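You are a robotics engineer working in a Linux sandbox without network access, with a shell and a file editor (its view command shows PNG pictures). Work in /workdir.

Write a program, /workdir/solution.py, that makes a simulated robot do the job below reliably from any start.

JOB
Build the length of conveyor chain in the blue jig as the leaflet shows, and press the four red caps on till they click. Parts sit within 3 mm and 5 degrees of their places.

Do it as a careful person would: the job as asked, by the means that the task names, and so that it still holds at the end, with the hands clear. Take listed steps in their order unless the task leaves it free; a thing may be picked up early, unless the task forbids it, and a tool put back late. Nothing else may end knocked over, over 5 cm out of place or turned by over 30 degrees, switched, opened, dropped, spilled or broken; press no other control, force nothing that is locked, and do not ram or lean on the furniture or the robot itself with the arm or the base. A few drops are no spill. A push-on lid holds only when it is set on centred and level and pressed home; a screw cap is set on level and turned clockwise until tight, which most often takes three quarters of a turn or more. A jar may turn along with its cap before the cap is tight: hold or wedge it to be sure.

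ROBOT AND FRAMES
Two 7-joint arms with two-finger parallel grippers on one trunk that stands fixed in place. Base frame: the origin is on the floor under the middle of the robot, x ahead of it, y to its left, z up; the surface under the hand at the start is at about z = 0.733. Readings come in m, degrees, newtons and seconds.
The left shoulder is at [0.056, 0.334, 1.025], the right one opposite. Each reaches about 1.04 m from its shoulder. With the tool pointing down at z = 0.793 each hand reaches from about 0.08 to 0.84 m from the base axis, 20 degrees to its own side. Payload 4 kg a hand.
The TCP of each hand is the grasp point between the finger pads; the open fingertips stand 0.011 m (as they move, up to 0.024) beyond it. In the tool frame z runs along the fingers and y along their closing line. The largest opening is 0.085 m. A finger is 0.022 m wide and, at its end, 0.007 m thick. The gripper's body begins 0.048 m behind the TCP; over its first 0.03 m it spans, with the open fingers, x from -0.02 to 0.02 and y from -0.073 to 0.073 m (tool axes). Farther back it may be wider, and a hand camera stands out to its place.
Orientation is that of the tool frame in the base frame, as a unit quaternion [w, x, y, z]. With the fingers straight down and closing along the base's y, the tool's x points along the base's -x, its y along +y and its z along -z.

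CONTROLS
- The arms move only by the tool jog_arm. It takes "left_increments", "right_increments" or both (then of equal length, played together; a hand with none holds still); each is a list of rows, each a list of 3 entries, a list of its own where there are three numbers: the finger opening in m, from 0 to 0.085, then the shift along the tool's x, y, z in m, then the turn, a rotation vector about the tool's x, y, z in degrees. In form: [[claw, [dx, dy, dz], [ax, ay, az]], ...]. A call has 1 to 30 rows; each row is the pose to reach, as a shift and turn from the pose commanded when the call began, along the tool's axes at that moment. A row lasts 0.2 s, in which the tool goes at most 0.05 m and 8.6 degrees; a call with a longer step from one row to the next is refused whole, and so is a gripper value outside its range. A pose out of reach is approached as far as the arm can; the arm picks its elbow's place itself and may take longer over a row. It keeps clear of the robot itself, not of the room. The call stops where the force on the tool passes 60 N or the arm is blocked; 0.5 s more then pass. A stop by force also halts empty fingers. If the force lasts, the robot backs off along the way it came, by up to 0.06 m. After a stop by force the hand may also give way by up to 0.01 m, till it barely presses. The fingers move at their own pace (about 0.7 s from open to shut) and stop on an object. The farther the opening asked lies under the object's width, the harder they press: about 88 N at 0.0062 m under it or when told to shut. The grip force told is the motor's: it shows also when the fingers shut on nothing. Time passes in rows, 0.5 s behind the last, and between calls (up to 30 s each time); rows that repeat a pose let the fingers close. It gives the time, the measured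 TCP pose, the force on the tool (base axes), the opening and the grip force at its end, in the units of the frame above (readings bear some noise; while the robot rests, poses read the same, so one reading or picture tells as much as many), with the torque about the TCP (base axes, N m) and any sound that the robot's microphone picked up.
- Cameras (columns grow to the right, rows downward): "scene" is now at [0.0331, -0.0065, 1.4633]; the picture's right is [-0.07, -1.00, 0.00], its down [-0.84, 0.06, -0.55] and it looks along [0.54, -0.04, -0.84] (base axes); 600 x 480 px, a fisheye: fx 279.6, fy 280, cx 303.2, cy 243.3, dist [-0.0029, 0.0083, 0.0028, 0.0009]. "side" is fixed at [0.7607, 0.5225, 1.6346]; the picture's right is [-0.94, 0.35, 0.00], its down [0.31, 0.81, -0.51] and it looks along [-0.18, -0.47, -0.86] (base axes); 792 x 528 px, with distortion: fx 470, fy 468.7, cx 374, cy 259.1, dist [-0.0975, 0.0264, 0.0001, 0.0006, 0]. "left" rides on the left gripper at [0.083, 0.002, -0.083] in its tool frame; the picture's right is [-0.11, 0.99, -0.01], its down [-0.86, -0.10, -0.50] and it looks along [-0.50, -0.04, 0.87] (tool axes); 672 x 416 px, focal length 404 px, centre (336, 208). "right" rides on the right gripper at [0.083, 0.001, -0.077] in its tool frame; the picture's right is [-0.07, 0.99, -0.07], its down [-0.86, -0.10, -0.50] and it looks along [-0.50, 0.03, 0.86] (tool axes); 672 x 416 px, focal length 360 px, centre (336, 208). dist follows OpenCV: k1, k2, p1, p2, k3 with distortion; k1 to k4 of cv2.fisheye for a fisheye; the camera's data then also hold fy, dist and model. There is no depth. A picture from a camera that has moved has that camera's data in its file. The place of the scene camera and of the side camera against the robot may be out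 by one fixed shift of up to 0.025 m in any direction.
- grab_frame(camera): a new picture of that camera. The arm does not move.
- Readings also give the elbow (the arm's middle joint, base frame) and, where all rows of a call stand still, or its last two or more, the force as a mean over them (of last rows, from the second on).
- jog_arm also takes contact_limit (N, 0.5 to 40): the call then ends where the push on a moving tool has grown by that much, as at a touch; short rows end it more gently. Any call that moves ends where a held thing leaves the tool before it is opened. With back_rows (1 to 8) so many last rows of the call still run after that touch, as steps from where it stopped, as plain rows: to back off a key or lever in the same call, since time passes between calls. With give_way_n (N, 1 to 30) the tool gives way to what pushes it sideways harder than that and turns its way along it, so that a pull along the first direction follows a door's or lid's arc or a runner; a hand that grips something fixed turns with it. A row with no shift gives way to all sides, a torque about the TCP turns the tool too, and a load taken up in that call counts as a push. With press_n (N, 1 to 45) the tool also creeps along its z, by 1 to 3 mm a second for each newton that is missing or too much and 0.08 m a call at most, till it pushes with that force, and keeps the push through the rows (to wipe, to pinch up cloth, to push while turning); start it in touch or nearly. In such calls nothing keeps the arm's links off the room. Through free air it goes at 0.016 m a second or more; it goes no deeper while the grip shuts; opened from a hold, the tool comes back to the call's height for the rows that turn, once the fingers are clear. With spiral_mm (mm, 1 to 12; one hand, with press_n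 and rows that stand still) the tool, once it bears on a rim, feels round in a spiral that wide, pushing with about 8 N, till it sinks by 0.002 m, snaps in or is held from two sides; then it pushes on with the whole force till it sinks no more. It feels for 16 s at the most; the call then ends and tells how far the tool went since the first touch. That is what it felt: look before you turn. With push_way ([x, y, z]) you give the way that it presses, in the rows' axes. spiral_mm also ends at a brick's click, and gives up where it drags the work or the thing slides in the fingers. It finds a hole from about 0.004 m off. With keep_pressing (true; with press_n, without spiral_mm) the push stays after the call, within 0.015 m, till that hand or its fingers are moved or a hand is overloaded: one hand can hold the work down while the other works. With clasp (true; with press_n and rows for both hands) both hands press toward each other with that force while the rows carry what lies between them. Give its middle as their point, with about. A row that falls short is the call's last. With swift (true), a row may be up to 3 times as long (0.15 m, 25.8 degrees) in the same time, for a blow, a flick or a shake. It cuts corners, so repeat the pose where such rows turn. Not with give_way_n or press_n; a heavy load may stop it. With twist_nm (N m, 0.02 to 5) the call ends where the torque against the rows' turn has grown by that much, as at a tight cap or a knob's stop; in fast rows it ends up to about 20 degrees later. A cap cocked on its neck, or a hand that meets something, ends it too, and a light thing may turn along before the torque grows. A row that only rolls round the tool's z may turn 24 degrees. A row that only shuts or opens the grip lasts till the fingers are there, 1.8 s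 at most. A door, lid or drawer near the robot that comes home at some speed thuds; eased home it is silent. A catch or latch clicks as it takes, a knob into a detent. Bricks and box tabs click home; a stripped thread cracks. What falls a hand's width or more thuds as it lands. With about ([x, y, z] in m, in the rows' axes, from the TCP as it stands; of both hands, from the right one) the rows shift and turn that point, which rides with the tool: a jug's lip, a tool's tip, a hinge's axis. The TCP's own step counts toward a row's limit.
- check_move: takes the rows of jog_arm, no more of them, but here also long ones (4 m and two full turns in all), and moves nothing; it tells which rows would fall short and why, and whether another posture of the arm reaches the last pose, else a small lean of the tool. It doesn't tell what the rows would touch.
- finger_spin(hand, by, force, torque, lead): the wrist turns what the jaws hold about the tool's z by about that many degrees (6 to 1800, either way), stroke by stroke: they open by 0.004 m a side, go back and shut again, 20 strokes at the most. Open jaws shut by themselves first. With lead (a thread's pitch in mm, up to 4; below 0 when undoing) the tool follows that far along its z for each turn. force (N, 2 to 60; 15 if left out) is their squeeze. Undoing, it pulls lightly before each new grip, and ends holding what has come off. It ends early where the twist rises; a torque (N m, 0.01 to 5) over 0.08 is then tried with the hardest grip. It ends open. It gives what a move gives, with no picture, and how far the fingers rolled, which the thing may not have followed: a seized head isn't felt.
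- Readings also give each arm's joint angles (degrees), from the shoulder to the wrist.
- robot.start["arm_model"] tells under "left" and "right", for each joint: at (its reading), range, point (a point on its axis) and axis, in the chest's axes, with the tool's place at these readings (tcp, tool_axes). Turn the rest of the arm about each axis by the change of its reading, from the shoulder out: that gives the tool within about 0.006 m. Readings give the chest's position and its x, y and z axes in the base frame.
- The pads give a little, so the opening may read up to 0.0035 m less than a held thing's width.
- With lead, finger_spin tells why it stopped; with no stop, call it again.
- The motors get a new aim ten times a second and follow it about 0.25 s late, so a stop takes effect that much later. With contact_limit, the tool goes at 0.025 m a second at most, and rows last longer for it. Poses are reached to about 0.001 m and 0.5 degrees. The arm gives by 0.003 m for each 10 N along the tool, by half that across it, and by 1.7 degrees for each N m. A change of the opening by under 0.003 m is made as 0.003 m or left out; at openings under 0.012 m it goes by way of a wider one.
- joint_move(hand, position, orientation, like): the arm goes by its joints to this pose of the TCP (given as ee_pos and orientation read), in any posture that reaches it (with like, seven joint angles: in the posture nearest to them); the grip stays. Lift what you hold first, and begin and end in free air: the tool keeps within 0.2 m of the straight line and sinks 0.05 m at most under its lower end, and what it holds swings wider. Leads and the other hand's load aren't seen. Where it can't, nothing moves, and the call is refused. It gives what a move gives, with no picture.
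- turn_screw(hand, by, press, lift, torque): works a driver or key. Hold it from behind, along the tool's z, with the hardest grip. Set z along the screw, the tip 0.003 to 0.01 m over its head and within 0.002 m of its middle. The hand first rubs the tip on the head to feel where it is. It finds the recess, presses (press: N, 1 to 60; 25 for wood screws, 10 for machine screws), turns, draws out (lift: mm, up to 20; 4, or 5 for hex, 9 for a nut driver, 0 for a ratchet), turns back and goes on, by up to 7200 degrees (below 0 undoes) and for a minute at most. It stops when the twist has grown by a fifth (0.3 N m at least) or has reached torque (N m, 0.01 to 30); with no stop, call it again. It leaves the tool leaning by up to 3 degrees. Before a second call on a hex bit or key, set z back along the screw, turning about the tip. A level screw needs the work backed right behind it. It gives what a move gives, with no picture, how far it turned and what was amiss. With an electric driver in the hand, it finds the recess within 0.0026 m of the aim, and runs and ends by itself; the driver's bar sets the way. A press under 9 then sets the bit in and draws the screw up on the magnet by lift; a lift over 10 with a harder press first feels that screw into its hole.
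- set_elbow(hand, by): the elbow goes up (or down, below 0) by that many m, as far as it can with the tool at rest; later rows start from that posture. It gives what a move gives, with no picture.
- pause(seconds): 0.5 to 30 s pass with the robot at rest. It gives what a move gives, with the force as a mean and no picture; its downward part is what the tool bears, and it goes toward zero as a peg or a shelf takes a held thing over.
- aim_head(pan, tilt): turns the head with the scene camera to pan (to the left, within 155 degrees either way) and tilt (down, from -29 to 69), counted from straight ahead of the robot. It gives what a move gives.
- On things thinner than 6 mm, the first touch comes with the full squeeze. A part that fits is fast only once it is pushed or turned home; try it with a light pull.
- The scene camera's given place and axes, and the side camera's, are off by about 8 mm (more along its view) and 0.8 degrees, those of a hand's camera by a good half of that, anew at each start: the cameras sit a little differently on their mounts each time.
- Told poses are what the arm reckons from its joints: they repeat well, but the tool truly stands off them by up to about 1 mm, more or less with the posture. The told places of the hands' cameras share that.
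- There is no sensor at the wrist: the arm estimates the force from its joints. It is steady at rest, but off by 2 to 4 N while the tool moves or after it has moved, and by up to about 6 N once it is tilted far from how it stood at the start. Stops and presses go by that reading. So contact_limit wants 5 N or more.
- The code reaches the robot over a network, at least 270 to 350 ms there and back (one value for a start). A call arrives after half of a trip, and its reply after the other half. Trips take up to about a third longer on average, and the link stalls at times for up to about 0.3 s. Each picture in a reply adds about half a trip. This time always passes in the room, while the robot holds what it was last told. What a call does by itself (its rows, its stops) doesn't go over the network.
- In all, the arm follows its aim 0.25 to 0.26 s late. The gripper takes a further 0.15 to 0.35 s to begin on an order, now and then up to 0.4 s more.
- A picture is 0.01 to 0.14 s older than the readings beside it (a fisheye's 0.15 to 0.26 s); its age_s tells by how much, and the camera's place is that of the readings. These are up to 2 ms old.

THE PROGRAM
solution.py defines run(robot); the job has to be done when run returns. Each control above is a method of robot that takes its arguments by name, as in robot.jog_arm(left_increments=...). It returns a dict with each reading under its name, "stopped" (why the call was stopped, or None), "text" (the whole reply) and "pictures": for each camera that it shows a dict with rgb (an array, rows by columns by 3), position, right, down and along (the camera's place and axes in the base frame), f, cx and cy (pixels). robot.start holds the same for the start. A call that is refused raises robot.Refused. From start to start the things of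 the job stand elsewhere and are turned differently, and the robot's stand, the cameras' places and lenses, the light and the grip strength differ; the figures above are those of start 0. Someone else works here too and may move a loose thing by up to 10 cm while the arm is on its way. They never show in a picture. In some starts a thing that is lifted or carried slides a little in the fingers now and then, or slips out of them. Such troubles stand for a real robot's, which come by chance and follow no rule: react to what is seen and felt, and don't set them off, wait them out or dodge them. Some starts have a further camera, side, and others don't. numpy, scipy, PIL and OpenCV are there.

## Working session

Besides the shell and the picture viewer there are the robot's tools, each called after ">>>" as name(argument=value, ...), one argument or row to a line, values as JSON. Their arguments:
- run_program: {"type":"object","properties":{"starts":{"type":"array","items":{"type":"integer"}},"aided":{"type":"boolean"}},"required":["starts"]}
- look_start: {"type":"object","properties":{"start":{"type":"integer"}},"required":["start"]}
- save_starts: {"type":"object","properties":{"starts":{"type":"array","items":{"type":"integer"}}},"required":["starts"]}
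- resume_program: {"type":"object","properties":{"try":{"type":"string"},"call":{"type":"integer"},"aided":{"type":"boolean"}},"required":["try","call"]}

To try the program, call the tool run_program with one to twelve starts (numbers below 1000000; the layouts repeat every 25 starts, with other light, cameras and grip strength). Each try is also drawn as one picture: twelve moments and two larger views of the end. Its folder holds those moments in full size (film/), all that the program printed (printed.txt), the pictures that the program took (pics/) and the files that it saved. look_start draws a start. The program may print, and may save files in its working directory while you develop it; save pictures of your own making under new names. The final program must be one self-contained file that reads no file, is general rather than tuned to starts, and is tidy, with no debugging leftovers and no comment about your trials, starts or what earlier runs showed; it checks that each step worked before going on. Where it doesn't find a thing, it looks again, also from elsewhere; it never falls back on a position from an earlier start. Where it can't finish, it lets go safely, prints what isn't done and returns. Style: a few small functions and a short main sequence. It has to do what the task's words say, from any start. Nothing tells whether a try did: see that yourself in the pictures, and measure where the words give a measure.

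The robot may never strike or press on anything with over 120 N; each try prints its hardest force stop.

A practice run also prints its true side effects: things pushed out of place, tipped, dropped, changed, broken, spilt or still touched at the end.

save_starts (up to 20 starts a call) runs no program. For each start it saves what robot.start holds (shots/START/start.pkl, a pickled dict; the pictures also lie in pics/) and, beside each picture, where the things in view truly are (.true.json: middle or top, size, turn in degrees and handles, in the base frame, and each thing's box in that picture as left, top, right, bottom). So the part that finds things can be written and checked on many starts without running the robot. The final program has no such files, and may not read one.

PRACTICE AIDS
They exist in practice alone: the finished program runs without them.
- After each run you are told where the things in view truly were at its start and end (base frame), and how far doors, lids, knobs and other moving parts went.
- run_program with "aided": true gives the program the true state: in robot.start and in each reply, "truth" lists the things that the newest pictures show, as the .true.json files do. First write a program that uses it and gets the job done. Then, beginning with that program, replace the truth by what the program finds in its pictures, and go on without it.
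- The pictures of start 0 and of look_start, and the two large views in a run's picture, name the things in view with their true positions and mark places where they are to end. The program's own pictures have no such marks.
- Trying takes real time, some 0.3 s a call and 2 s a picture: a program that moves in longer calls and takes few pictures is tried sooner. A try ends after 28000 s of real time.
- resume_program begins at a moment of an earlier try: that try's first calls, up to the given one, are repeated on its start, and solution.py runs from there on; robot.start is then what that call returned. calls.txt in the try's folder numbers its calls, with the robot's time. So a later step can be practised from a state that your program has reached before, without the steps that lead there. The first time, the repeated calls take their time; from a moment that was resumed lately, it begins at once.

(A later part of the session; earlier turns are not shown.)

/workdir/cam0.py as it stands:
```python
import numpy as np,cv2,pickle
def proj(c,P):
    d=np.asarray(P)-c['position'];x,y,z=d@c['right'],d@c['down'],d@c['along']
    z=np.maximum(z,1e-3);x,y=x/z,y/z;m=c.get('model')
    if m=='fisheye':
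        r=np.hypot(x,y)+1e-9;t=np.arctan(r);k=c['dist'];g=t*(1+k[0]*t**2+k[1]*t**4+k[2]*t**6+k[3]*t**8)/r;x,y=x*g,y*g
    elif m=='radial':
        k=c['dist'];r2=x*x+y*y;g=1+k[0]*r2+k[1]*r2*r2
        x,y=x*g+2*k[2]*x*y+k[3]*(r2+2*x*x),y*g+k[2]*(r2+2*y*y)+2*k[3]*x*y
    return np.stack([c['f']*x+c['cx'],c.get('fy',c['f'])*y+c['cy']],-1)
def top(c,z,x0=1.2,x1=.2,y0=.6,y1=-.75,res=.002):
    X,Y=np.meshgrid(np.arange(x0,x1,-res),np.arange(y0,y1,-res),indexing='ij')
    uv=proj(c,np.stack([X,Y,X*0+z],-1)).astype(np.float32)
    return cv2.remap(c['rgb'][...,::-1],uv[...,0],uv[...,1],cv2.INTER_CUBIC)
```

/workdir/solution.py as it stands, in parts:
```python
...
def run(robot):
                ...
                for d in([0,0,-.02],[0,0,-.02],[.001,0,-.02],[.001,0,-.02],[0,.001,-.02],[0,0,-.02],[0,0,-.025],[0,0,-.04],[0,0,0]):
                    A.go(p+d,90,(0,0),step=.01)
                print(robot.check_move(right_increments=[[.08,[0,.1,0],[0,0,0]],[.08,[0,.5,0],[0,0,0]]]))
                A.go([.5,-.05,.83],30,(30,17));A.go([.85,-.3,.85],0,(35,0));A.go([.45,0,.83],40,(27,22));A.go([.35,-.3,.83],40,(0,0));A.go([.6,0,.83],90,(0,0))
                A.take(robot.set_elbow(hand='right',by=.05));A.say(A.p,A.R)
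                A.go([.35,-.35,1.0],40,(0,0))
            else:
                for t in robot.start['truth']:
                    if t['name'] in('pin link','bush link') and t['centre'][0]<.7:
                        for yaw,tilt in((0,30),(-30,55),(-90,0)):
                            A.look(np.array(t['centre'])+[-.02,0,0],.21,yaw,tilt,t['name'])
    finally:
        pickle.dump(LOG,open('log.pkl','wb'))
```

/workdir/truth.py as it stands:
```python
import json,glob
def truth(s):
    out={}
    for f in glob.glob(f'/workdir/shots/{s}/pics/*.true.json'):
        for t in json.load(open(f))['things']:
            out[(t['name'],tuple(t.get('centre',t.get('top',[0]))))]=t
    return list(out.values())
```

View /workdir/v/a.png

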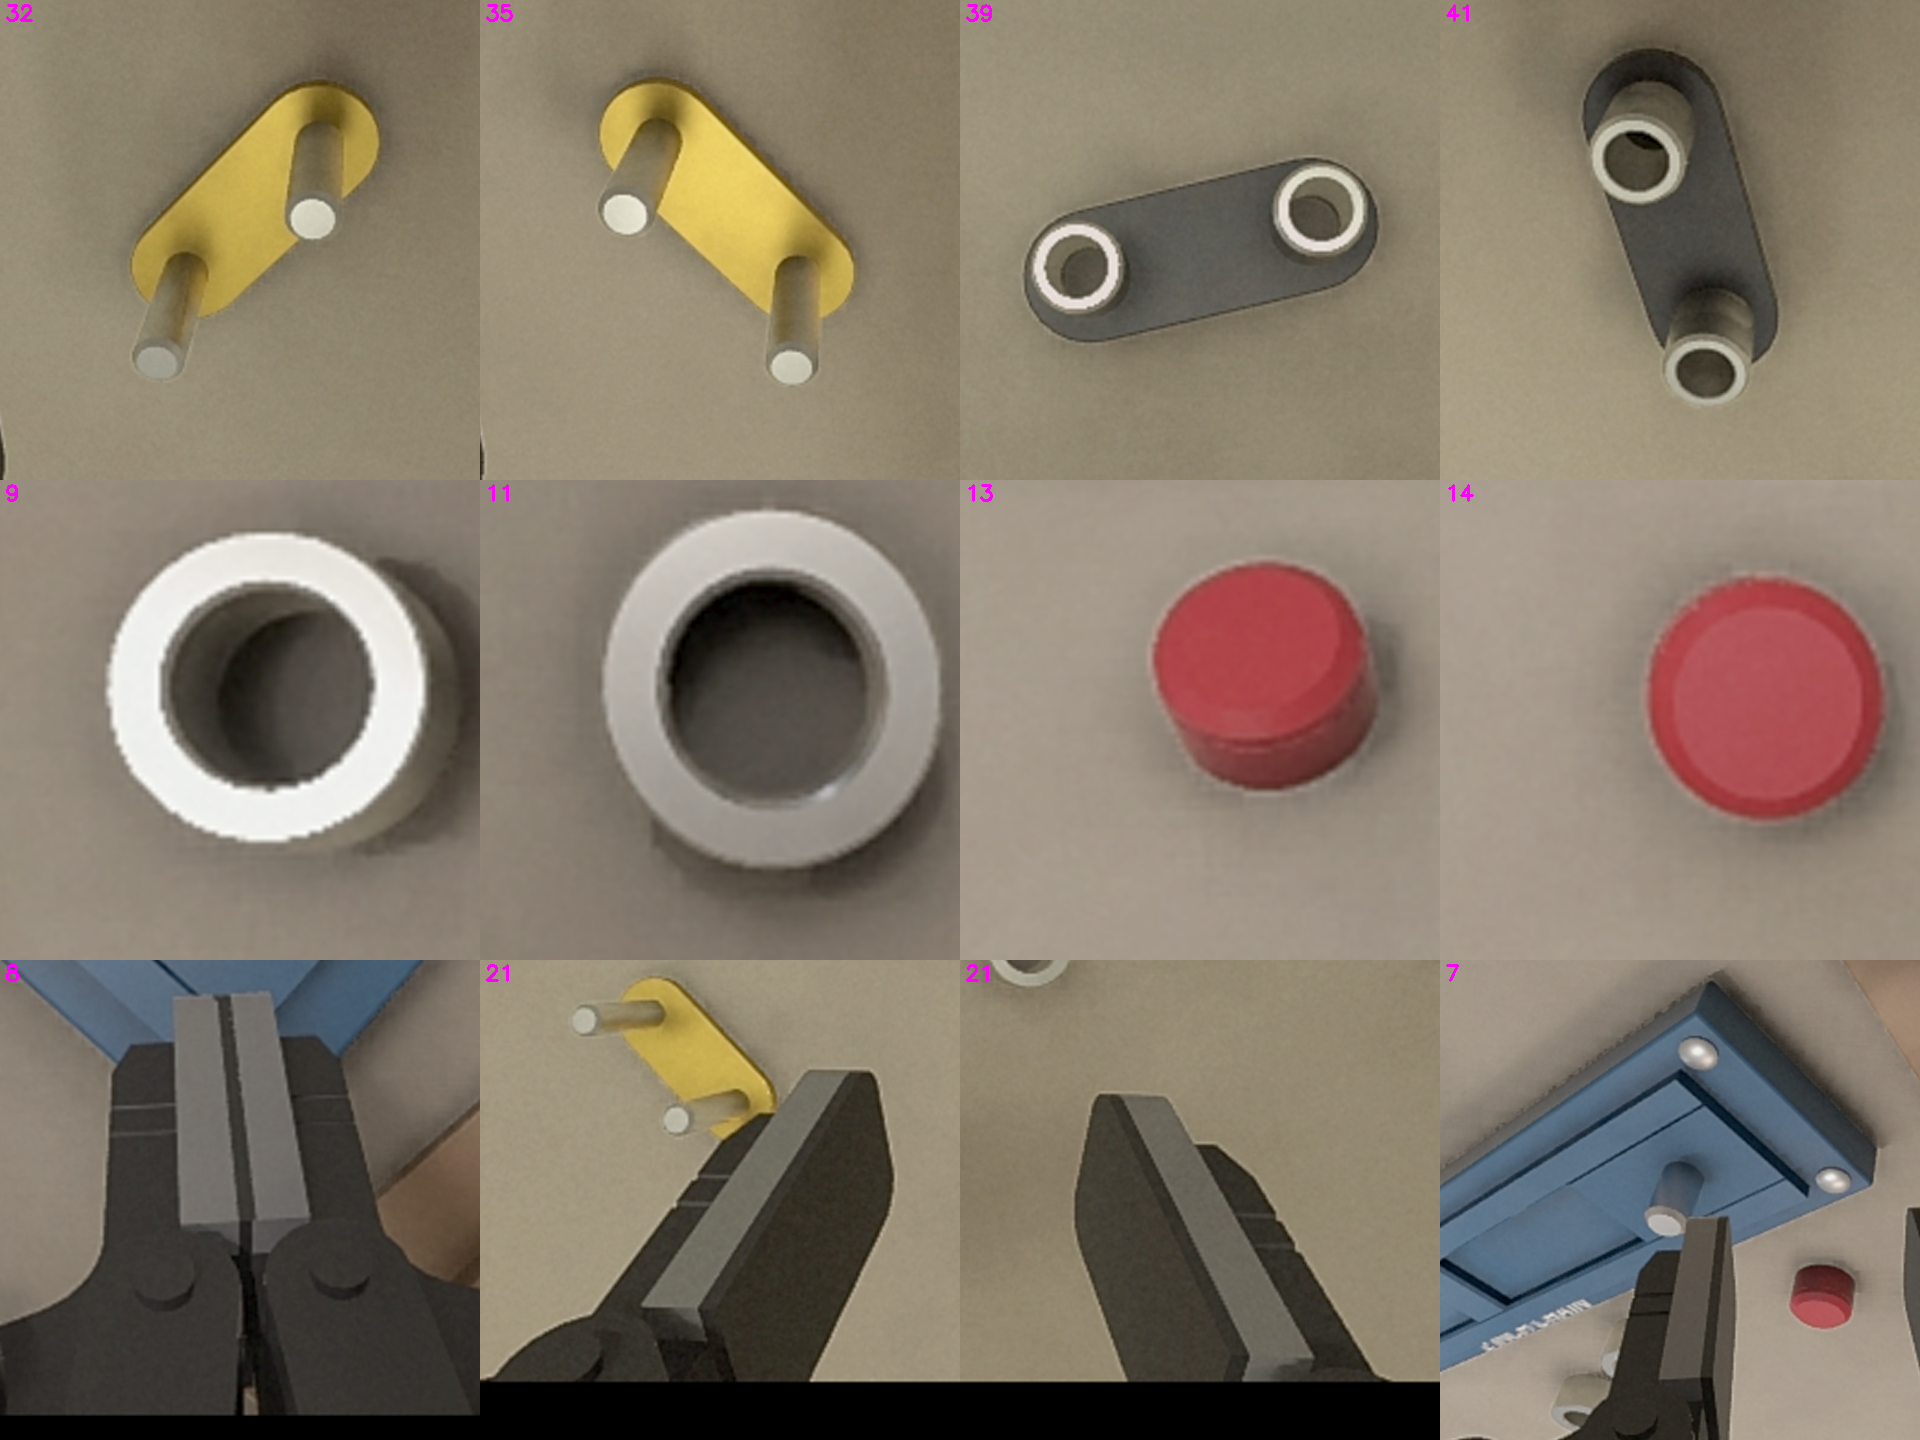

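```bash
cd /workdir; mkdir -p src; cat > src/a_geom.py <<'E'
"""Builds the conveyor chain in the blue jig and presses the four caps on."""
import itertools

import cv2
import numpy as np
from numpy.linalg import inv, norm
from scipy.spatial import cKDTree
from scipy.spatial.transform import Rotation

MM = 0.001
UP = np.array([0.0, 0.0, 1.0])


class Trouble(Exception):
    """A step did not work."""


# ---------------------------------------------------------------- poses (4 x 4, metres and degrees)

def pose(place=(0, 0, 0), turn=(0, 0, 0)):
    out = np.eye(4)
    out[:3, :3] = cv2.Rodrigues(np.radians(np.asarray(turn, float)))[0]
    out[:3, 3] = place
    return out


def apply(frame, points):
    return np.asarray(points) @ frame[:3, :3].T + frame[:3, 3]


def nudged(frame, step):
    """The frame shifted and turned about its own origin, along the parent's axes."""
    out = pose(turn=step[3:6]) @ frame
    out[:3, 3] = frame[:3, 3] + step[:3]
    return out


def raised(frame, height):
    return pose(UP * height) @ frame


def turn_of(frame):
    return Rotation.from_matrix(frame[:3, :3]).as_rotvec(degrees=True)


def yaw_of(frame):
    return np.degrees(np.arctan2(frame[1, 0], frame[0, 0]))


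def tilt_of(frame):
    return np.degrees(np.arccos(np.clip(frame[2, 2], -1, 1)))


def unit(vectors):
    return vectors / (norm(vectors, axis=-1, keepdims=True) + 1e-12)


def grid(*axes):
    return np.array(list(itertools.product(*axes)), float)


# ---------------------------------------------------------------- shapes

def slab(z0, z1, r=0.0, a=0.0, b=0.0, x=0.0, y=0.0, bevel=0.0):
    """An upright prism in mm: a rectangle of half sides a, b at x, y, grown by the radius r."""
    return np.array([z0, z1, r, a, b, x, y, bevel]) * MM


def ring(z, r, a, b, x, y, spacing):
    """Points and tangents round a slab's outline at the height z."""
    points, tangents = [], []
    corners = np.array([(a, b), (-a, b), (-a, -b), (a, -b)]) + (x, y)
    for k, (corner, following) in enumerate(zip(corners, np.roll(corners, -1, 0))):
        on_arc, on_side = (round(length / spacing) for length in (r * np.pi / 2, norm(following - corner)))
        angles = np.pi / 2 * (k + np.r_[(np.arange(on_arc) + 0.5) / max(on_arc, 1), np.ones(on_side)])
        shares = np.r_[np.zeros(on_arc), (np.arange(on_side) + 0.5) / max(on_side, 1)]
        flat = corner + np.outer(shares, following - corner) + r * np.c_[np.cos(angles), np.sin(angles)]
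        points.append(np.c_[flat, np.full(len(flat), z)])
        tangents.append(np.c_[-np.sin(angles), np.cos(angles), 0 * angles])
    return np.vstack(points), np.vstack(tangents)


class Shape:
    """Slabs with round holes. Filler slabs hide and obstruct, but their edges are not looked for."""

    def __init__(self, slabs, holes=(), filler=(), scale=1.0, spacing=1.5):
        self.slabs, self.holes, self.filler = ([s * scale for s in group] for group in (slabs, holes, filler))
        self.spacing = spacing * MM * scale
        rims = []
        for z0, z1, r, a, b, x, y, bevel in self.slabs:
            rims += [(z0, r, a, b, x, y), (z1, r - bevel, a, b, x, y)] if z1 > z0 else [(z0, r, a, b, x, y)]
            rims += [(z1 - bevel, r, a, b, x, y)] * (bevel > 0.9 * MM * scale).item()
        for z0, z1, r, a, b, x, y, bevel in self.holes:
            rims += [(z0, r, a, b, x, y), (z1, r + bevel, a, b, x, y)]
        self.points, self.tangents = map(np.vstack, zip(*(ring(*rim, self.spacing) for rim in rims)))
        z0, z1, r, a, b, x, y, _ = np.transpose(self.slabs + self.filler)
        self.low = np.min([x - a - r, y - b - r, z0], axis=1)
        self.high = np.max([x + a + r, y + b + r, z1], axis=1)

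    def distance(self, points, horizon):
        """Signed distance of points from the solid, cut off at the horizon."""
        out = np.full(points.shape[:-1], float(horizon))
        near = np.all((points > self.low - horizon) & (points < self.high + horizon), axis=-1)
        px, py, pz = points[near].T
        best = out[near]
        for z0, z1, r, a, b, x, y, bevel in self.slabs + self.filler:
            dx, dy = abs(px - x) - a, abs(py - y) - b
            side = np.hypot(np.maximum(dx, 0), np.maximum(dy, 0)) + np.minimum(np.maximum(dx, dy), 0) - r
            best = np.minimum(best, np.max([side, z0 - pz, pz - z1, (side + pz - z1 + bevel) * 0.707], axis=0))
        for _, _, r, _, _, x, y, _ in self.holes:
            best = np.maximum(best, np.minimum(r - np.hypot(px - x, py - y), horizon))
        out[near] = best
        return out

    def edges(self, eye):
        """Rim points, and points where round walls turn away from the eye, with their tangents."""
        points, tangents = [self.points], [self.tangents]
        for z0, z1, r, a, b, x, y, bevel in self.slabs:
            heights = np.arange(z0 + self.spacing / 2, z1 - bevel, self.spacing)
            for cx, cy in {(a, b), (-a, b), (-a, -b), (a, -b)} if r else ():
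                dx, dy = eye[0] - x - cx, eye[1] - y - cy
                for sign in (1, -1) if np.hypot(dx, dy) > r else ():
                    angle = np.arctan2(dy, dx) + sign * np.arccos(r / np.hypot(dx, dy))
                    ox, oy = r * np.cos(angle), r * np.sin(angle)
                    if ox * cx >= 0 and oy * cy >= 0:
                        points.append(np.outer(heights, UP) + (x + cx + ox, y + cy + oy, 0))
                        tangents.append(np.tile(UP, (len(heights), 1)))
        return np.vstack(points), np.vstack(tangents)


class Body:
    def __init__(self, kind, shape, frame):
        self.kind, self.shape, self.frame = kind, shape, frame

    @property
    def middle(self):
        return apply(self.frame, (self.shape.low + self.shape.high) / 2)

    def at(self, frame):
        return Body(self.kind, self.shape, frame)

    def distance(self, points, horizon=0.01):
        return self.shape.distance(apply(inv(self.frame), points), horizon)


def clearance(points, bodies, horizon=0.01):
    """Distance of each point from the nearest of the bodies, cut off at the horizon."""
    out = np.full(points.shape[:-1], float(horizon))
    flat = points.reshape(-1, 3)
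    low, high = flat.min(0, initial=np.inf), flat.max(0, initial=-np.inf)
    for body in bodies:
        middle = body.middle
        if norm(middle - np.clip(middle, low, high)) < norm(body.shape.high - body.shape.low) / 2 + horizon:
            out = np.minimum(out, body.distance(points, horizon))
    return out


E
cat > src/c_vision.py <<'E'
# ---------------------------------------------------------------- pictures

SIGHT_STEPS = np.r_[0.7, 1.5, np.arange(3, 50, 2.5), np.arange(52, 110, 4)] * MM
BINS = 12


def camera_frame(picture):
    axes = np.transpose([picture["right"], picture["down"], picture["along"]])
    return pose(picture["position"], Rotation.from_matrix(axes).as_rotvec(degrees=True))


def find_edges(image):
    """Edge points to a fraction of a pixel, the angles of their normals, and their strengths (0 to 1)."""
    gx, gy = cv2.Sobel(image, -1, 1, 0) / 8, cv2.Sobel(image, -1, 0, 1) / 8
    xx, yy, xy = (gx * gx).mean(2), (gy * gy).mean(2), (gx * gy).mean(2)
    angle, size = np.arctan2(2 * xy, xx - yy) / 2, np.sqrt(np.hypot(2 * xy, xx - yy))
    v, u = np.indices(size.shape, np.float32)
    nu, nv = np.cos(angle), np.sin(angle)
    ahead, behind = (cv2.remap(size, u + k * nu, v + k * nv, cv2.INTER_LINEAR) for k in (1, -1))
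    floor = max(0.8, 3.2 * np.quantile(size, 0.4))
    peak = (size > floor) & (size >= ahead) & (size > behind)
    peak[:2] = peak[-2:] = peak[:, :2] = peak[:, -2:] = False
    _, labels, stats, _ = cv2.connectedComponentsWithStats(peak.astype(np.uint8))
    peak &= stats[labels, cv2.CC_STAT_AREA] >= 5
    shift = (ahead - behind)[peak] / (2 * (2 * size - ahead - behind)[peak])
    places = np.c_[u[peak] + shift * nu[peak], v[peak] + shift * nv[peak]]
    return places, angle[peak], np.minimum(size[peak] / (2.5 * floor), 1)


def with_direction(places, angles, weight):
    return np.c_[places, weight * np.cos(2 * angles), weight * np.sin(2 * angles)]


class View:
    """A hand camera's picture with its edges, and where the tool and the camera stood."""

    def __init__(self, picture, tool, mount, gap):
        self.tool, self.mount, self.gap = tool, mount, gap
        self.focal, self.centre = picture["f"], np.array([picture["cx"], picture["cy"]]) - 0.5
        self.image = cv2.GaussianBlur(np.asarray(picture["rgb"], np.float32), (0, 0), 0.8)
        self.size = np.array(self.image.shape[1::-1])
        self.places, self.angles, self.strengths = find_edges(self.image)
        self.tree = cKDTree(with_direction(self.places, self.angles, 4))
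        self.fields = {}

    @property
    def camera(self):
        return self.tool @ self.mount

    @property
    def fingers(self):
        return fingers_at(self.tool, self.gap)

    def pixels(self, seen):
        return self.focal * seen[..., :2] / np.maximum(seen[..., 2:], 0.01) + self.centre

    def project(self, points):
        return self.pixels(apply(inv(self.camera), points))

    def inside(self, pixels, margin=3):
        return np.all((pixels >= margin) & (pixels < self.size - 1 - margin), axis=-1)

    def on_level(self, pixels, height):
        """Where the rays through the pixels meet the level plane at that height."""
        slopes = (np.atleast_2d(pixels) - self.centre) / self.focal
        rays = np.c_[slopes, np.ones(len(slopes))] @ self.camera[:3, :3].T
        eye = self.camera[:3, 3]
        return eye + rays * (height - eye[2]) / np.minimum(rays[:, 2:], -0.05)

    def hidden(self, points, bodies, margin=-0.1 * MM, steps=SIGHT_STEPS):
        rays = points[:, None] + unit(self.camera[:3, 3] - points)[:, None] * steps[:, None]
        return (clearance(rays, bodies, 2 * MM) < margin).any(1)

    def outline(self, body, others=(), stride=1, margin=3):
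        """The body's edge points that this view should show, in its own frame, with their tangents."""
        local, tangents = (a[::stride] for a in body.shape.edges((inv(body.frame) @ self.camera)[:3, 3]))
        points = apply(body.frame, local)
        keep = self.inside(self.project(points), margin)
        keep[keep] = ~self.hidden(points[keep], [body], steps=SIGHT_STEPS[:21])
        if others:
            keep[keep] = ~self.hidden(points[keep], [o for o in others if o.kind != "finger"])
            keep[keep] = ~self.hidden(points[keep], [o for o in others if o.kind == "finger"], 0.7 * MM)
        return local[keep], tangents[keep]

    def drawn(self, seen_frame, outline):
        """Pixels and normal angles of an outline whose frame is given in the camera's axes."""
        local, tangents = outline
        pixels = self.pixels(apply(seen_frame, local))
        along = self.pixels(apply(seen_frame, local + 0.1 * MM * tangents)) - pixels
        return pixels, np.arctan2(along[:, 0], -along[:, 1])

    def match(self, seen_frame, outline):
        """For each outline point: the nearest like edge point, the normal, and how far the match is trusted."""
        pixels, angles = self.drawn(seen_frame, outline)
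        nearest = self.tree.query(with_direction(pixels, angles, 4))[1]
        normals = np.c_[np.cos(angles), np.sin(angles)]
        offsets = self.places[nearest] - pixels
        aside = offsets[:, 0] * normals[:, 1] - offsets[:, 1] * normals[:, 0]
        alike = (abs(np.sin(self.angles[nearest] - angles)) < 0.4) & (abs(aside) < 1.5 + 0.3 * norm(offsets, axis=1))
        return self.places[nearest], normals, self.strengths[nearest] * alike

    def support(self, body, others=()):
        """For each edge point of the body that should show, how well it does (0 to 1)."""
        outline, seen = self.outline(body, others), inv(self.camera) @ body.frame
        found, normals, trust = self.match(seen, outline)
        miss = ((self.drawn(seen, outline)[0] - found) * normals).sum(1)
        return trust * np.exp(-(miss / 1.3) ** 2)

    def field(self, slack):
        """For each edge direction, a map that is high within `slack` pixels of such an edge."""
        if slack not in self.fields:
            maps = []
            for k in range(BINS):
                like = (abs(np.sin(self.angles - k * np.pi / BINS)) < 0.3) & (self.strengths > 0.5)
                blank = np.ones(self.size[::-1], np.uint8)
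                blank[tuple(np.rint(self.places[like, ::-1].T).astype(int))] = 0
                maps.append(np.exp(-np.minimum(cv2.distanceTransform(blank, cv2.DIST_L2, 3) / slack, 5) ** 2))
            self.fields[slack] = np.pad(maps, ((0, 0), (1, 1), (1, 1)))
        return self.fields[slack]

    def slide(self, body, reach, others=(), slack=3, stride=3):
        """Slides the body's outline over the picture: the best score and the body shifted there on its level."""
        outline = self.outline(body, others, stride)
        if len(outline[0]) < 10:
            return 0.0, body
        pixels, angles = self.drawn(inv(self.camera) @ body.frame, outline)
        step = max(1, round(slack * 0.6))
        count = int(reach * self.focal / apply(inv(self.camera), body.middle)[2] / step) + 1
        shifts = np.arange(-count, count + 1) * step
        u, v = (np.clip(np.rint(pixels[:, k, None]).astype(int) + shifts + 1, 0, self.size[k] + 1) for k in (0, 1))
        bins = np.rint(angles * BINS / np.pi).astype(int) % BINS
        scores = self.field(slack)[bins[:, None, None], v[:, :, None], u[:, None, :]].mean(0)
        row, column = np.unravel_index(scores.argmax(), scores.shape)
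        anchor = apply(body.frame, outline[0].mean(0))
        goal = self.on_level(self.project(anchor) + shifts[[column, row]], anchor[2])[0]
        return float(scores[row, column]), body.at(pose(goal - anchor) @ body.frame)


def adjust(sightings, seen_frames, spread, gates=(5, 3.5, 2.5, 1.8, 1.3, 1.0, 1.0), start=None):
    """Finds the parameters at which outlines meet the pictures' edges.

    sightings: (view, outline) pairs. seen_frames(parameters): each outline's frame in its camera's axes.
    spread: how far each parameter is expected to be from zero.
    """
    spread = np.asarray(spread, float)
    free = np.flatnonzero(spread)
    values = np.zeros(len(spread)) if start is None else start.copy()
    for gate in gates:
        matches = [view.match(frame, outline) for (view, outline), frame in zip(sightings, seen_frames(values))]

        def misses(trial):
            return np.concatenate([((view.pixels(apply(frame, outline[0])) - found) * normals).sum(1)
                                   for (view, outline), frame, (found, normals, _)
                                   in zip(sightings, seen_frames(trial), matches)])

        miss = misses(values)
        slopes = np.transpose([(misses(values + 0.01 * step) - miss) / 0.01 for step in np.diag(spread)[free]])
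        trust, change = np.concatenate([m[2] for m in matches]), np.zeros(len(free))
        for _ in range(3):
            weights = trust / (1 + ((miss + slopes @ change) / gate) ** 2) ** 2 / (2 * gate) ** 2
            change = -np.linalg.solve(slopes.T * weights @ slopes + np.eye(len(free)),
                                      slopes.T * weights @ miss + values[free] / spread[free])
        values[free] += change * spread[free]
    return values


def fitted(view, body, spread, others=()):
    """The body at the pose that suits the picture best; spread is in mm and degrees along its own axes."""
    spread = np.multiply(spread, [MM, MM, MM, 1, 1, 1])
    seen, values, result = inv(view.camera) @ body.frame, None, body
    for gates in ((4, 3, 2.2, 1.6), (1.3, 1.0, 1.0)):
        values = adjust([(view, view.outline(result, others))], lambda x: [seen @ pose(x[:3], x[3:])],
                        spread, gates, values)
        result = body.at(body.frame @ pose(values[:3], values[3:]))
    return result


E
cat > dbg.py <<'E'
import cv2,numpy as np
def overlay(S,view,bodies,others=None,z=2,box=None,text=''):
    im=cv2.resize((255*(np.clip(view.image,0,255)/255)**.75).astype(np.uint8)[...,::-1],None,fx=z,fy=z,interpolation=cv2.INTER_CUBIC)
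    for b in bodies:
        oth=[o for o in (bodies if others is None else others) if o is not b]
        if b.kind=='finger': oth=[]
        ol=view.outline(b,oth)
        if not len(ol[0]): continue
        px=view.project(S.apply(b.frame,ol[0]));sup=view.support(b,oth)
        for p,s in zip(px,sup):
            cv2.circle(im,tuple(np.rint(((p+.5)*z-.5)*8).astype(int)),7,(0,int(255*s),int(255*(1-s))),-1,cv2.LINE_AA,3)
    if box is not None:
        u,v,r=box;im=cv2.getRectSubPix(im,(int(2*r*z),int(2*r*z)),(float(u*z),float(v*z)))
    cv2.putText(im,text,(4,16),0,.55,(255,0,255),1)
    return im
def sheet(ims,cols,path):
    H=max(i.shape[0] for i in ims);W=max(i.shape[1] for i in ims)
    ims=[cv2.copyMakeBorder(i,0,H-i.shape[0],0,W-i.shape[1],0) for i in ims]
    while len(ims)%cols: ims.append(ims[0]*0)
    cv2.imwrite(path,np.vstack([np.hstack(ims[i:i+cols]) for i in range(0,len(ims),cols)]))
E
python3 - <<'E'
import pickle,numpy as np,cv2
from cam0 import *
L=pickle.load(open('runs/007_start24/log.pkl','rb'))
res=.0002
im=top(L[2],.755,x0=.66,x1=.55,y0=.10,y1=-.28,res=res);im=(255*(im/255)**.6).astype(np.uint8)
for k in range(0,380,10): cv2.line(im,(k*5,0),(k*5,12),(0,0,255));cv2.putText(im,str(k),(k*5,25),0,.35,(0,0,255))
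for k in range(0,110,10): cv2.line(im,(0,k*5),(12,k*5),(0,0,255));cv2.putText(im,str(k),(14,k*5),0,.35,(0,0,255))
cv2.imwrite('v/a.png',im)
from truth import *
for s in range(25):
    T={t['name']:t for t in truth(s)};sc=T['pin link']['size'][0]/.0808
    print(s,round(sc,3),round(1000*(T['inner plate']['foot_top_z'][0]-T['pin link']['foot_top_z'][0])),end=' | ')
E
```

```text
0 0.953 16 | 1 1.04 16 | 2 0.941 15 | 3 0.928 14 | 4 0.978 15 | 5 0.965 15 | 6 0.978 15 | 7 1.015 16 | 8 0.928 16 | 9 1.077 15 | 10 1.027 16 | 11 1.002 15 | 12 0.978 16 | 13 1.04 15 | 14 0.953 16 | 15 1.04 14 | 16 0.99 17 | 17 0.953 14 | 18 0.928 16 | 19 1.002 15 | 20 0.99 15 | 21 1.052 15 | 22 1.04 15 | 23 0.928 16 | 24 0.99 15 | 
```

View /workdir/v/a.png

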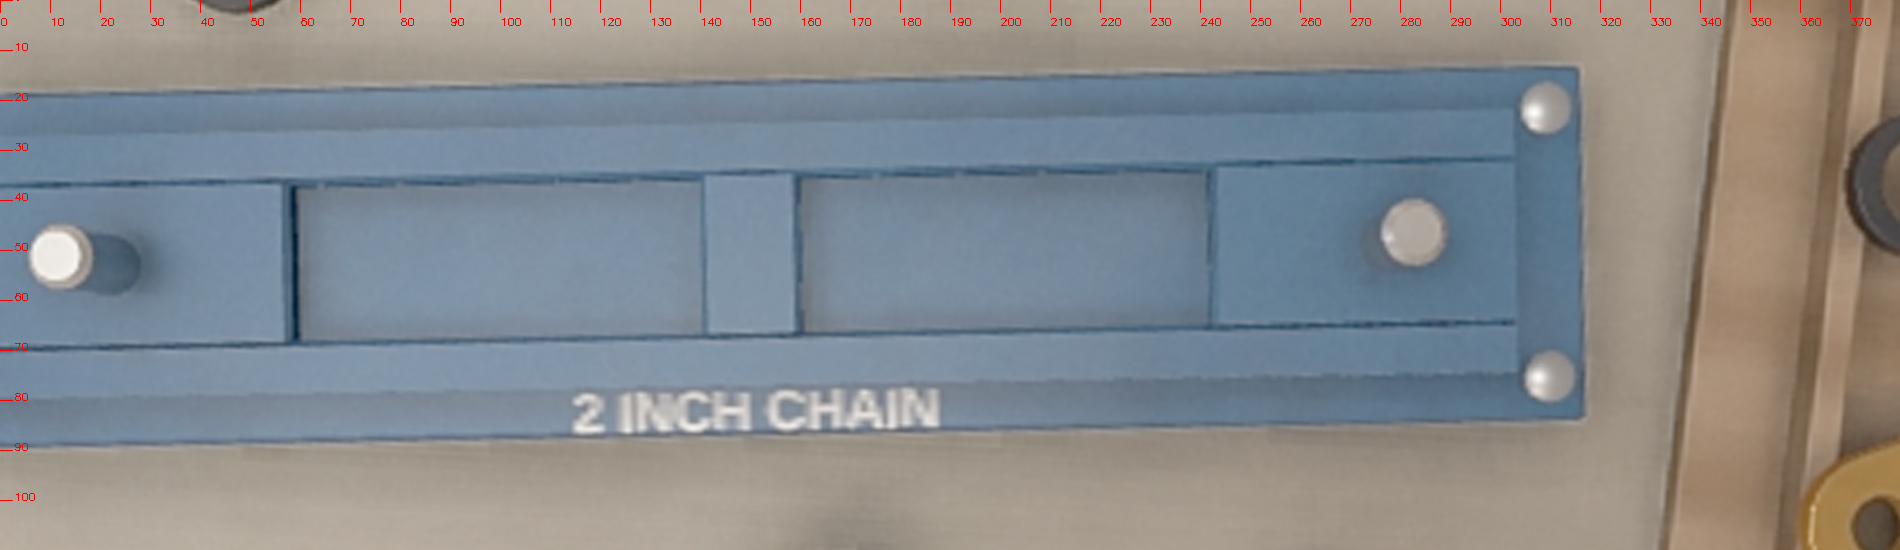

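```bash
cd /workdir; cat > dims.py <<'E'
import pickle,sys,types,numpy as np,time,os
S=types.ModuleType('S');exec(open('src/a_geom.py').read()+open('src/c_vision.py').read(),S.__dict__)
globals().update({k:v for k,v in S.__dict__.items() if not k.startswith('__')})
from truth import truth
import dbg
D=dict(jL=167,jW=35.3,jH=10,rH=15,r0=16.4,r1=26.6,rL=153.5,bH=15,bW=16,b0=9.3,b1=92.3,pegx=127,pegr=6,pegH=31,pegc=1.2,sx=160,sy=27,sr=5,sz=10.5,
 pa=25.4,pr=15,pt=5,pinr=6,pinH=45.5,pinc=1.2,ba=25.4,br=15,bt=5,bur=9.4,buH=25.7,buc=1.0,bh=6.6,bhc=0.1,
 ror=16,roH=16,roc=.4,roh=10,rohc=.4,car=11.5,caH=14.4,cac=2.2,ia=25.4,ir=15,it=5,ih=10.2,oa=25.4,or_=15,ot=5,oh=6.8,rack=15,
 fw=11,fr=5,ftip=11,flen=37.5,f0=0,f1=1.2,f2=7.3,fx=0,cx=0,cy=0,fl=0,fr_=0)
def shapes(D):
    d=types.SimpleNamespace(**D);pm=(1,-1)
    return {'jig':Shape([slab(0,d.jH,a=d.jL,b=d.jW),slab(d.jH,d.bH,a=d.b0,b=d.bW)]+[slab(d.jH,d.rH,a=d.rL,b=(d.r1-d.r0)/2,y=k*(d.r1+d.r0)/2) for k in pm]
        +[slab(d.jH,d.bH,a=(d.rL-d.b1)/2,b=d.bW,x=k*(d.rL+d.b1)/2) for k in pm]+[slab(d.bH,d.pegH,d.pegr,x=k*d.pegx,bevel=d.pegc) for k in pm]
        +[slab(d.sz,d.sz,d.sr,x=k*d.sx,y=j*d.sy) for k in pm for j in pm],spacing=2.5),
     'pin link':Shape([slab(0,d.pt,d.pr,d.pa)]+[slab(d.pt,d.pinH,d.pinr,x=k*d.pa,bevel=d.pinc) for k in pm]),
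     'bush link':Shape([slab(0,d.bt,d.br,d.ba)]+[slab(d.bt,d.buH,d.bur,x=k*d.ba,bevel=d.buc) for k in pm],[slab(0,d.buH,d.bh,x=k*d.ba,bevel=d.bhc) for k in pm]),
     'chain roller':Shape([slab(0,d.roH,d.ror,bevel=d.roc)],[slab(0,d.roH,d.roh,bevel=d.rohc)]),
     'cap':Shape([slab(0,d.caH,d.car,bevel=d.cac)]),
     'inner plate':Shape([slab(d.rack,d.rack+d.it,d.ir,d.ia)],[slab(d.rack,d.rack+d.it,d.ih,x=k*d.ia) for k in pm]),
     'outer plate':Shape([slab(d.rack,d.rack+d.ot,d.or_,d.oa)],[slab(d.rack,d.rack+d.ot,d.oh,x=k*d.oa) for k in pm]),
     'finger':Shape([slab(z0,z1,d.fr,d.fw-d.fr,30-d.fr,x=d.fx,y=30-d.ftip+11) for z0,z1 in((d.f0,d.f1),(d.f1,d.f2))],filler=[slab(7,17,a=7.5,b=30,y=35),slab(0,45,a=14,b=20,y=57)])}
def finger_frames(tool,gap):
    link=lambda g:np.sqrt(.05715**2-(g/2-.005)**2)
    tip=.011+link(gap)-link(.0853)
    return [tool@pose(turn=(0,0,a))@pose((0,gap/2,tip),(-90,0,0)) for a in(0,180)]
SH=shapes(D)
S.fingers_at=lambda tool,gap:[Body('finger',SH['finger'],f) for f in finger_frames(tool,gap)]
def main(log,start,jig,caps,out):
    global SH
    L=pickle.load(open(log,'rb'));V=[];M0={}
    for l in L:
        tool=pose(l['p'],Rotation.from_quat(l['quat']).as_rotvec(degrees=True));l['m']=inv(tool)@camera_frame(l)
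    for sd in('left','right'):
        ms=[l['m'] for l in L if l['side']==sd];M0[sd]=pose(np.median([m[:3,3] for m in ms],0),np.median([turn_of(m) for m in ms],0))
    for l in L:
        v=View(l,camera_frame(l)@inv(M0[l['side']]),M0[l['side']],l['gap']);v.side=l['side'];v.t0=v.tool;V.append(v)
    T=truth(start);tz=np.mean([t['foot_top_z'][0] for t in T if 'plate' not in t['name']])
    B=[(t['name'],*t['centre'][:2],t['yaw']) for t in T if 'cap' not in t['name']]+[('jig',*jig)]+[('cap',*c,0) for c in caps]
    names=list(D);nd=len(names);nb=len(B);nv=len(V)
    sig=np.r_[[1.0]*nd,np.tile([4e-3]*3+[.6]*3,2),2e-3,np.concatenate([[5e-3,5e-3,3] if b[0] in('jig','cap') else [.7e-3,.7e-3,.6] for b in B]),np.tile([.4e-3]*3+[.06]*3,nv)]
    x=np.zeros(len(sig));od,ob,ov=nd,nd+13,nd+13+3*nb
    def state(x,shp=None):
        d={k:D[k]+x[i] for i,k in enumerate(names)};shp=shp or shapes(d)
        for i,v in enumerate(V):
            k=od+6*(v.side=='right');v.mount=nudged(M0[v.side],x[k:k+6]);v.tool=nudged(v.t0,x[ov+6*i:ov+6*i+6])
            v.centre=np.array([335.5+d['cx'],207.5+d['cy']]);v.focal=L[i]['f']+(d['fl'] if v.side=='left' else d['fr_'])*2
        return shp,[Body(b[0],shp[b[0]],pose((b[1]+x[ob+3*j],b[2]+x[ob+3*j+1],tz+x[od+12]),(0,0,b[3]+x[ob+3*j+2]))) for j,b in enumerate(B)]
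    shp,bodies=state(x)
    # rough mounts from slides
    from scipy.optimize import least_squares
    obs=[]
    for v in V:
        for b in bodies:
            if b.kind not in('jig','cap') and v.inside(v.project(b.middle),60):
                sc,b2=v.slide(b,.012,v.fingers)
                if sc>.6: obs.append((v,b.middle,v.project(b2.middle)))
    def f(m):
        x[od:od+12]=m*sig[od:od+12];state(x,shp);return np.r_[np.concatenate([v.project(P)-u for v,P,u in obs]),m]
    f(least_squares(f,np.zeros(12),loss='soft_l1').x);print(len(obs),x[od:od+12].round(4))
    for j,b in enumerate(bodies):
        if b.kind in('jig','cap'):
            r=[v.slide(b,.02,v.fingers) for v in V if v.inside(v.project(b.middle),60)]
            r=[q[1].frame[:2,3] for q in r if q[0]>.55]
            if r: B[j]=(b.kind,*np.median(r,0),B[j][3])
    for it,gate in enumerate((4,3,2,1.5,1.2,1,.8,.8,.7,.7)):
        shp,bodies=state(x);SH=shp;obs=[]
        for i,v in enumerate(V):
            allb=bodies+v.fingers
            for j,b in enumerate(allb):
                if b.kind not in('jig','finger') and not v.inside(v.project(b.middle),10): continue
                if b.kind=='finger' and v.gap<.08: continue
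                eye=(inv(b.frame)@v.camera)[:3,3]
                ol=v.outline(b,[o for o in allb if o is not b] if b.kind!='finger' else [])
                if len(ol[0])<10: continue
                idx=cKDTree(b.shape.edges(eye)[0]).query(ol[0])[1]
                fo,no,tr=v.match(inv(v.camera)@b.frame,ol)
                obs.append((i,j,idx,eye,fo,no,tr*(.15 if b.kind=='finger' else 1)*(it>1 or b.kind!='finger'),ol[0],b.kind))
        def res(x,o_sel,newshape=False):
            s2,bs=state(x,None if newshape else shp);out=[]
            for o in o_sel:
                i,j,idx,eye,fo,no,tr,pts,kind=obs[o];v=V[i]
                fr=bs[j].frame if j<nb else finger_frames(v.tool,v.gap)[j-nb]
                if newshape:
                    e=s2[kind].edges(eye)[0]
                    if len(e)>idx.max() and abs(e[idx]-pts).max()<1e-5: pts=e[idx]
                out.append(((v.project(apply(fr,pts))-fo)*no).sum(1))
            return out
        r0=res(x,range(len(obs)));offs=np.r_[0,np.cumsum([len(r) for r in r0])]
        J=np.zeros((offs[-1],len(x)),np.float32)
        for k in range(0 if it>0 else nd,len(x)):
            sel=range(len(obs)) if k<ob else [o for o in range(len(obs)) if (obs[o][1]==(k-ob)//3 if k<ov else obs[o][0]==(k-ov)//6)]
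            x2=x.copy();x2[k]+=sig[k]*1e-3
            for o,r in zip(sel,res(x2,sel,k<nd)): J[offs[o]:offs[o+1],k]=(r-r0[o])/1e-3
        r=np.concatenate(r0);tr=np.concatenate([o[6] for o in obs]);ch=np.zeros(len(x))
        for _ in range(3):
            w=(tr/(1+((r+J@ch.astype(np.float32))/gate)**2)**2/(2*gate)**2).astype(np.float32)
            H=(J.T*w)@J+np.eye(len(x));ch=-np.linalg.solve(H,(J.T*w)@r.astype(np.float32)+x/sig)
        x=x+ch*sig
        print(gate,len(r),'inl',(tr*(abs(r)<.7)).mean().round(3),end=' | ')
    shp,bodies=state(x);SH=shp
    print();print({k:round(float(D[k]+x[i]),2) for i,k in enumerate(names)})
    print('mount',(x[od:od+12].reshape(2,6)*[1e3,1e3,1e3,1,1,1]).round(2),'tz',x[od+12].round(4),tz)
    e=x[ov:].reshape(-1,6)*[1e3,1e3,1e3,1,1,1];print('view err sd',e.std(0).round(2),'max',abs(e).max(0).round(2))
    print('jig',bodies[-1-len(caps)].frame[:3,3],yaw_of(bodies[-1-len(caps)].frame))
    pickle.dump({k:D[k]+x[i] for i,k in enumerate(names)},open(out,'wb'))
    return V,bodies
if __name__=='__main__':
    V,bodies=main('runs/007_start24/log.pkl',24,(.606,-.051,91),[(.79,-.075),(.905,-.37),(.52,-.155),(.72,.225)],'dims24.pkl')
    dbg.sheet([dbg.overlay(S,V[i],bodies+V[i].fingers,z=1.45) for i in(4,7,17,39)],2,'v/a.png')
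E
time python3 dims.py
```

```text
91 [ 0.0036  0.0009 -0.0052  0.4365  0.0416 -0.3956 -0.0016 -0.005  -0.0013
 -0.1431 -0.1644  0.4232]
4 75034 inl 0.304 | 3 75183 inl 0.351 | 2 71674 inl 0.49 | 1.5 70910 inl 0.543 | 1.2 70708 inl 0.567 | 1 70603 inl 0.587 | 0.8 70467 inl 0.597 | 0.8 70599 inl 0.596 | 0.7 70209 inl 0.597 | 0.7 69735 inl 0.597 | 
{'jL': 165.95, 'jW': 35.39, 'jH': 14.95, 'rH': 20.0, 'r0': 15.6, 'r1': 25.7, 'rL': 150.72, 'bH': 19.04, 'bW': 16.13, 'b0': 9.51, 'b1': 90.94, 'pegx': 125.87, 'pegr': 5.81, 'pegH': 31.22, 'pegc': -0.03, 'sx': 160.0, 'sy': 27.0, 'sr': 5.0, 'sz': 10.5, 'pa': 25.4, 'pr': 14.48, 'pt': 3.88, 'pinr': 5.91, 'pinH': 43.96, 'pinc': 1.4, 'ba': 25.09, 'br': 14.76, 'bt': 4.17, 'bur': 9.31, 'buH': 24.89, 'buc': 0.67, 'bh': 6.75, 'bhc': -0.44, 'ror': 15.54, 'roH': 15.4, 'roc': 0.23, 'roh': 9.99, 'rohc': 0.41, 'car': 11.17, 'caH': 13.52, 'cac': 2.22, 'ia': 25.14, 'ir': 14.77, 'it': 4.36, 'ih': 9.84, 'oa': 25.4, 'or_': 14.69, 'ot': 4.4, 'oh': 6.29, 'rack': 13.97, 'fw': 10.93, 'fr': 4.83, 'ftip': 11.0, 'flen': 37.5, 'f0': 0.07, 'f1': 1.61, 'f2': 6.69, 'fx': 0.01, 'cx': 0.22, 'cy': -0.03, 'fl': -0.36, 'fr_': -0.1}
mount [[ 4.49  1.49 -4.55  0.49 -0.16 -0.35]
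 [-1.41 -5.18 -1.17 -0.15 -0.26  0.34]] tz 0.0008 0.7392727272727272
view err sd [0.16 0.19 0.18 0.01 0.01 0.02] max [0.57 0.6  0.39 0.04 0.05 0.05]
jig [ 0.60571347 -0.04514836  0.74003359] 90.63220386303917
real	0m54.903s
user	0m58.009s
sys	0m2.073s
```

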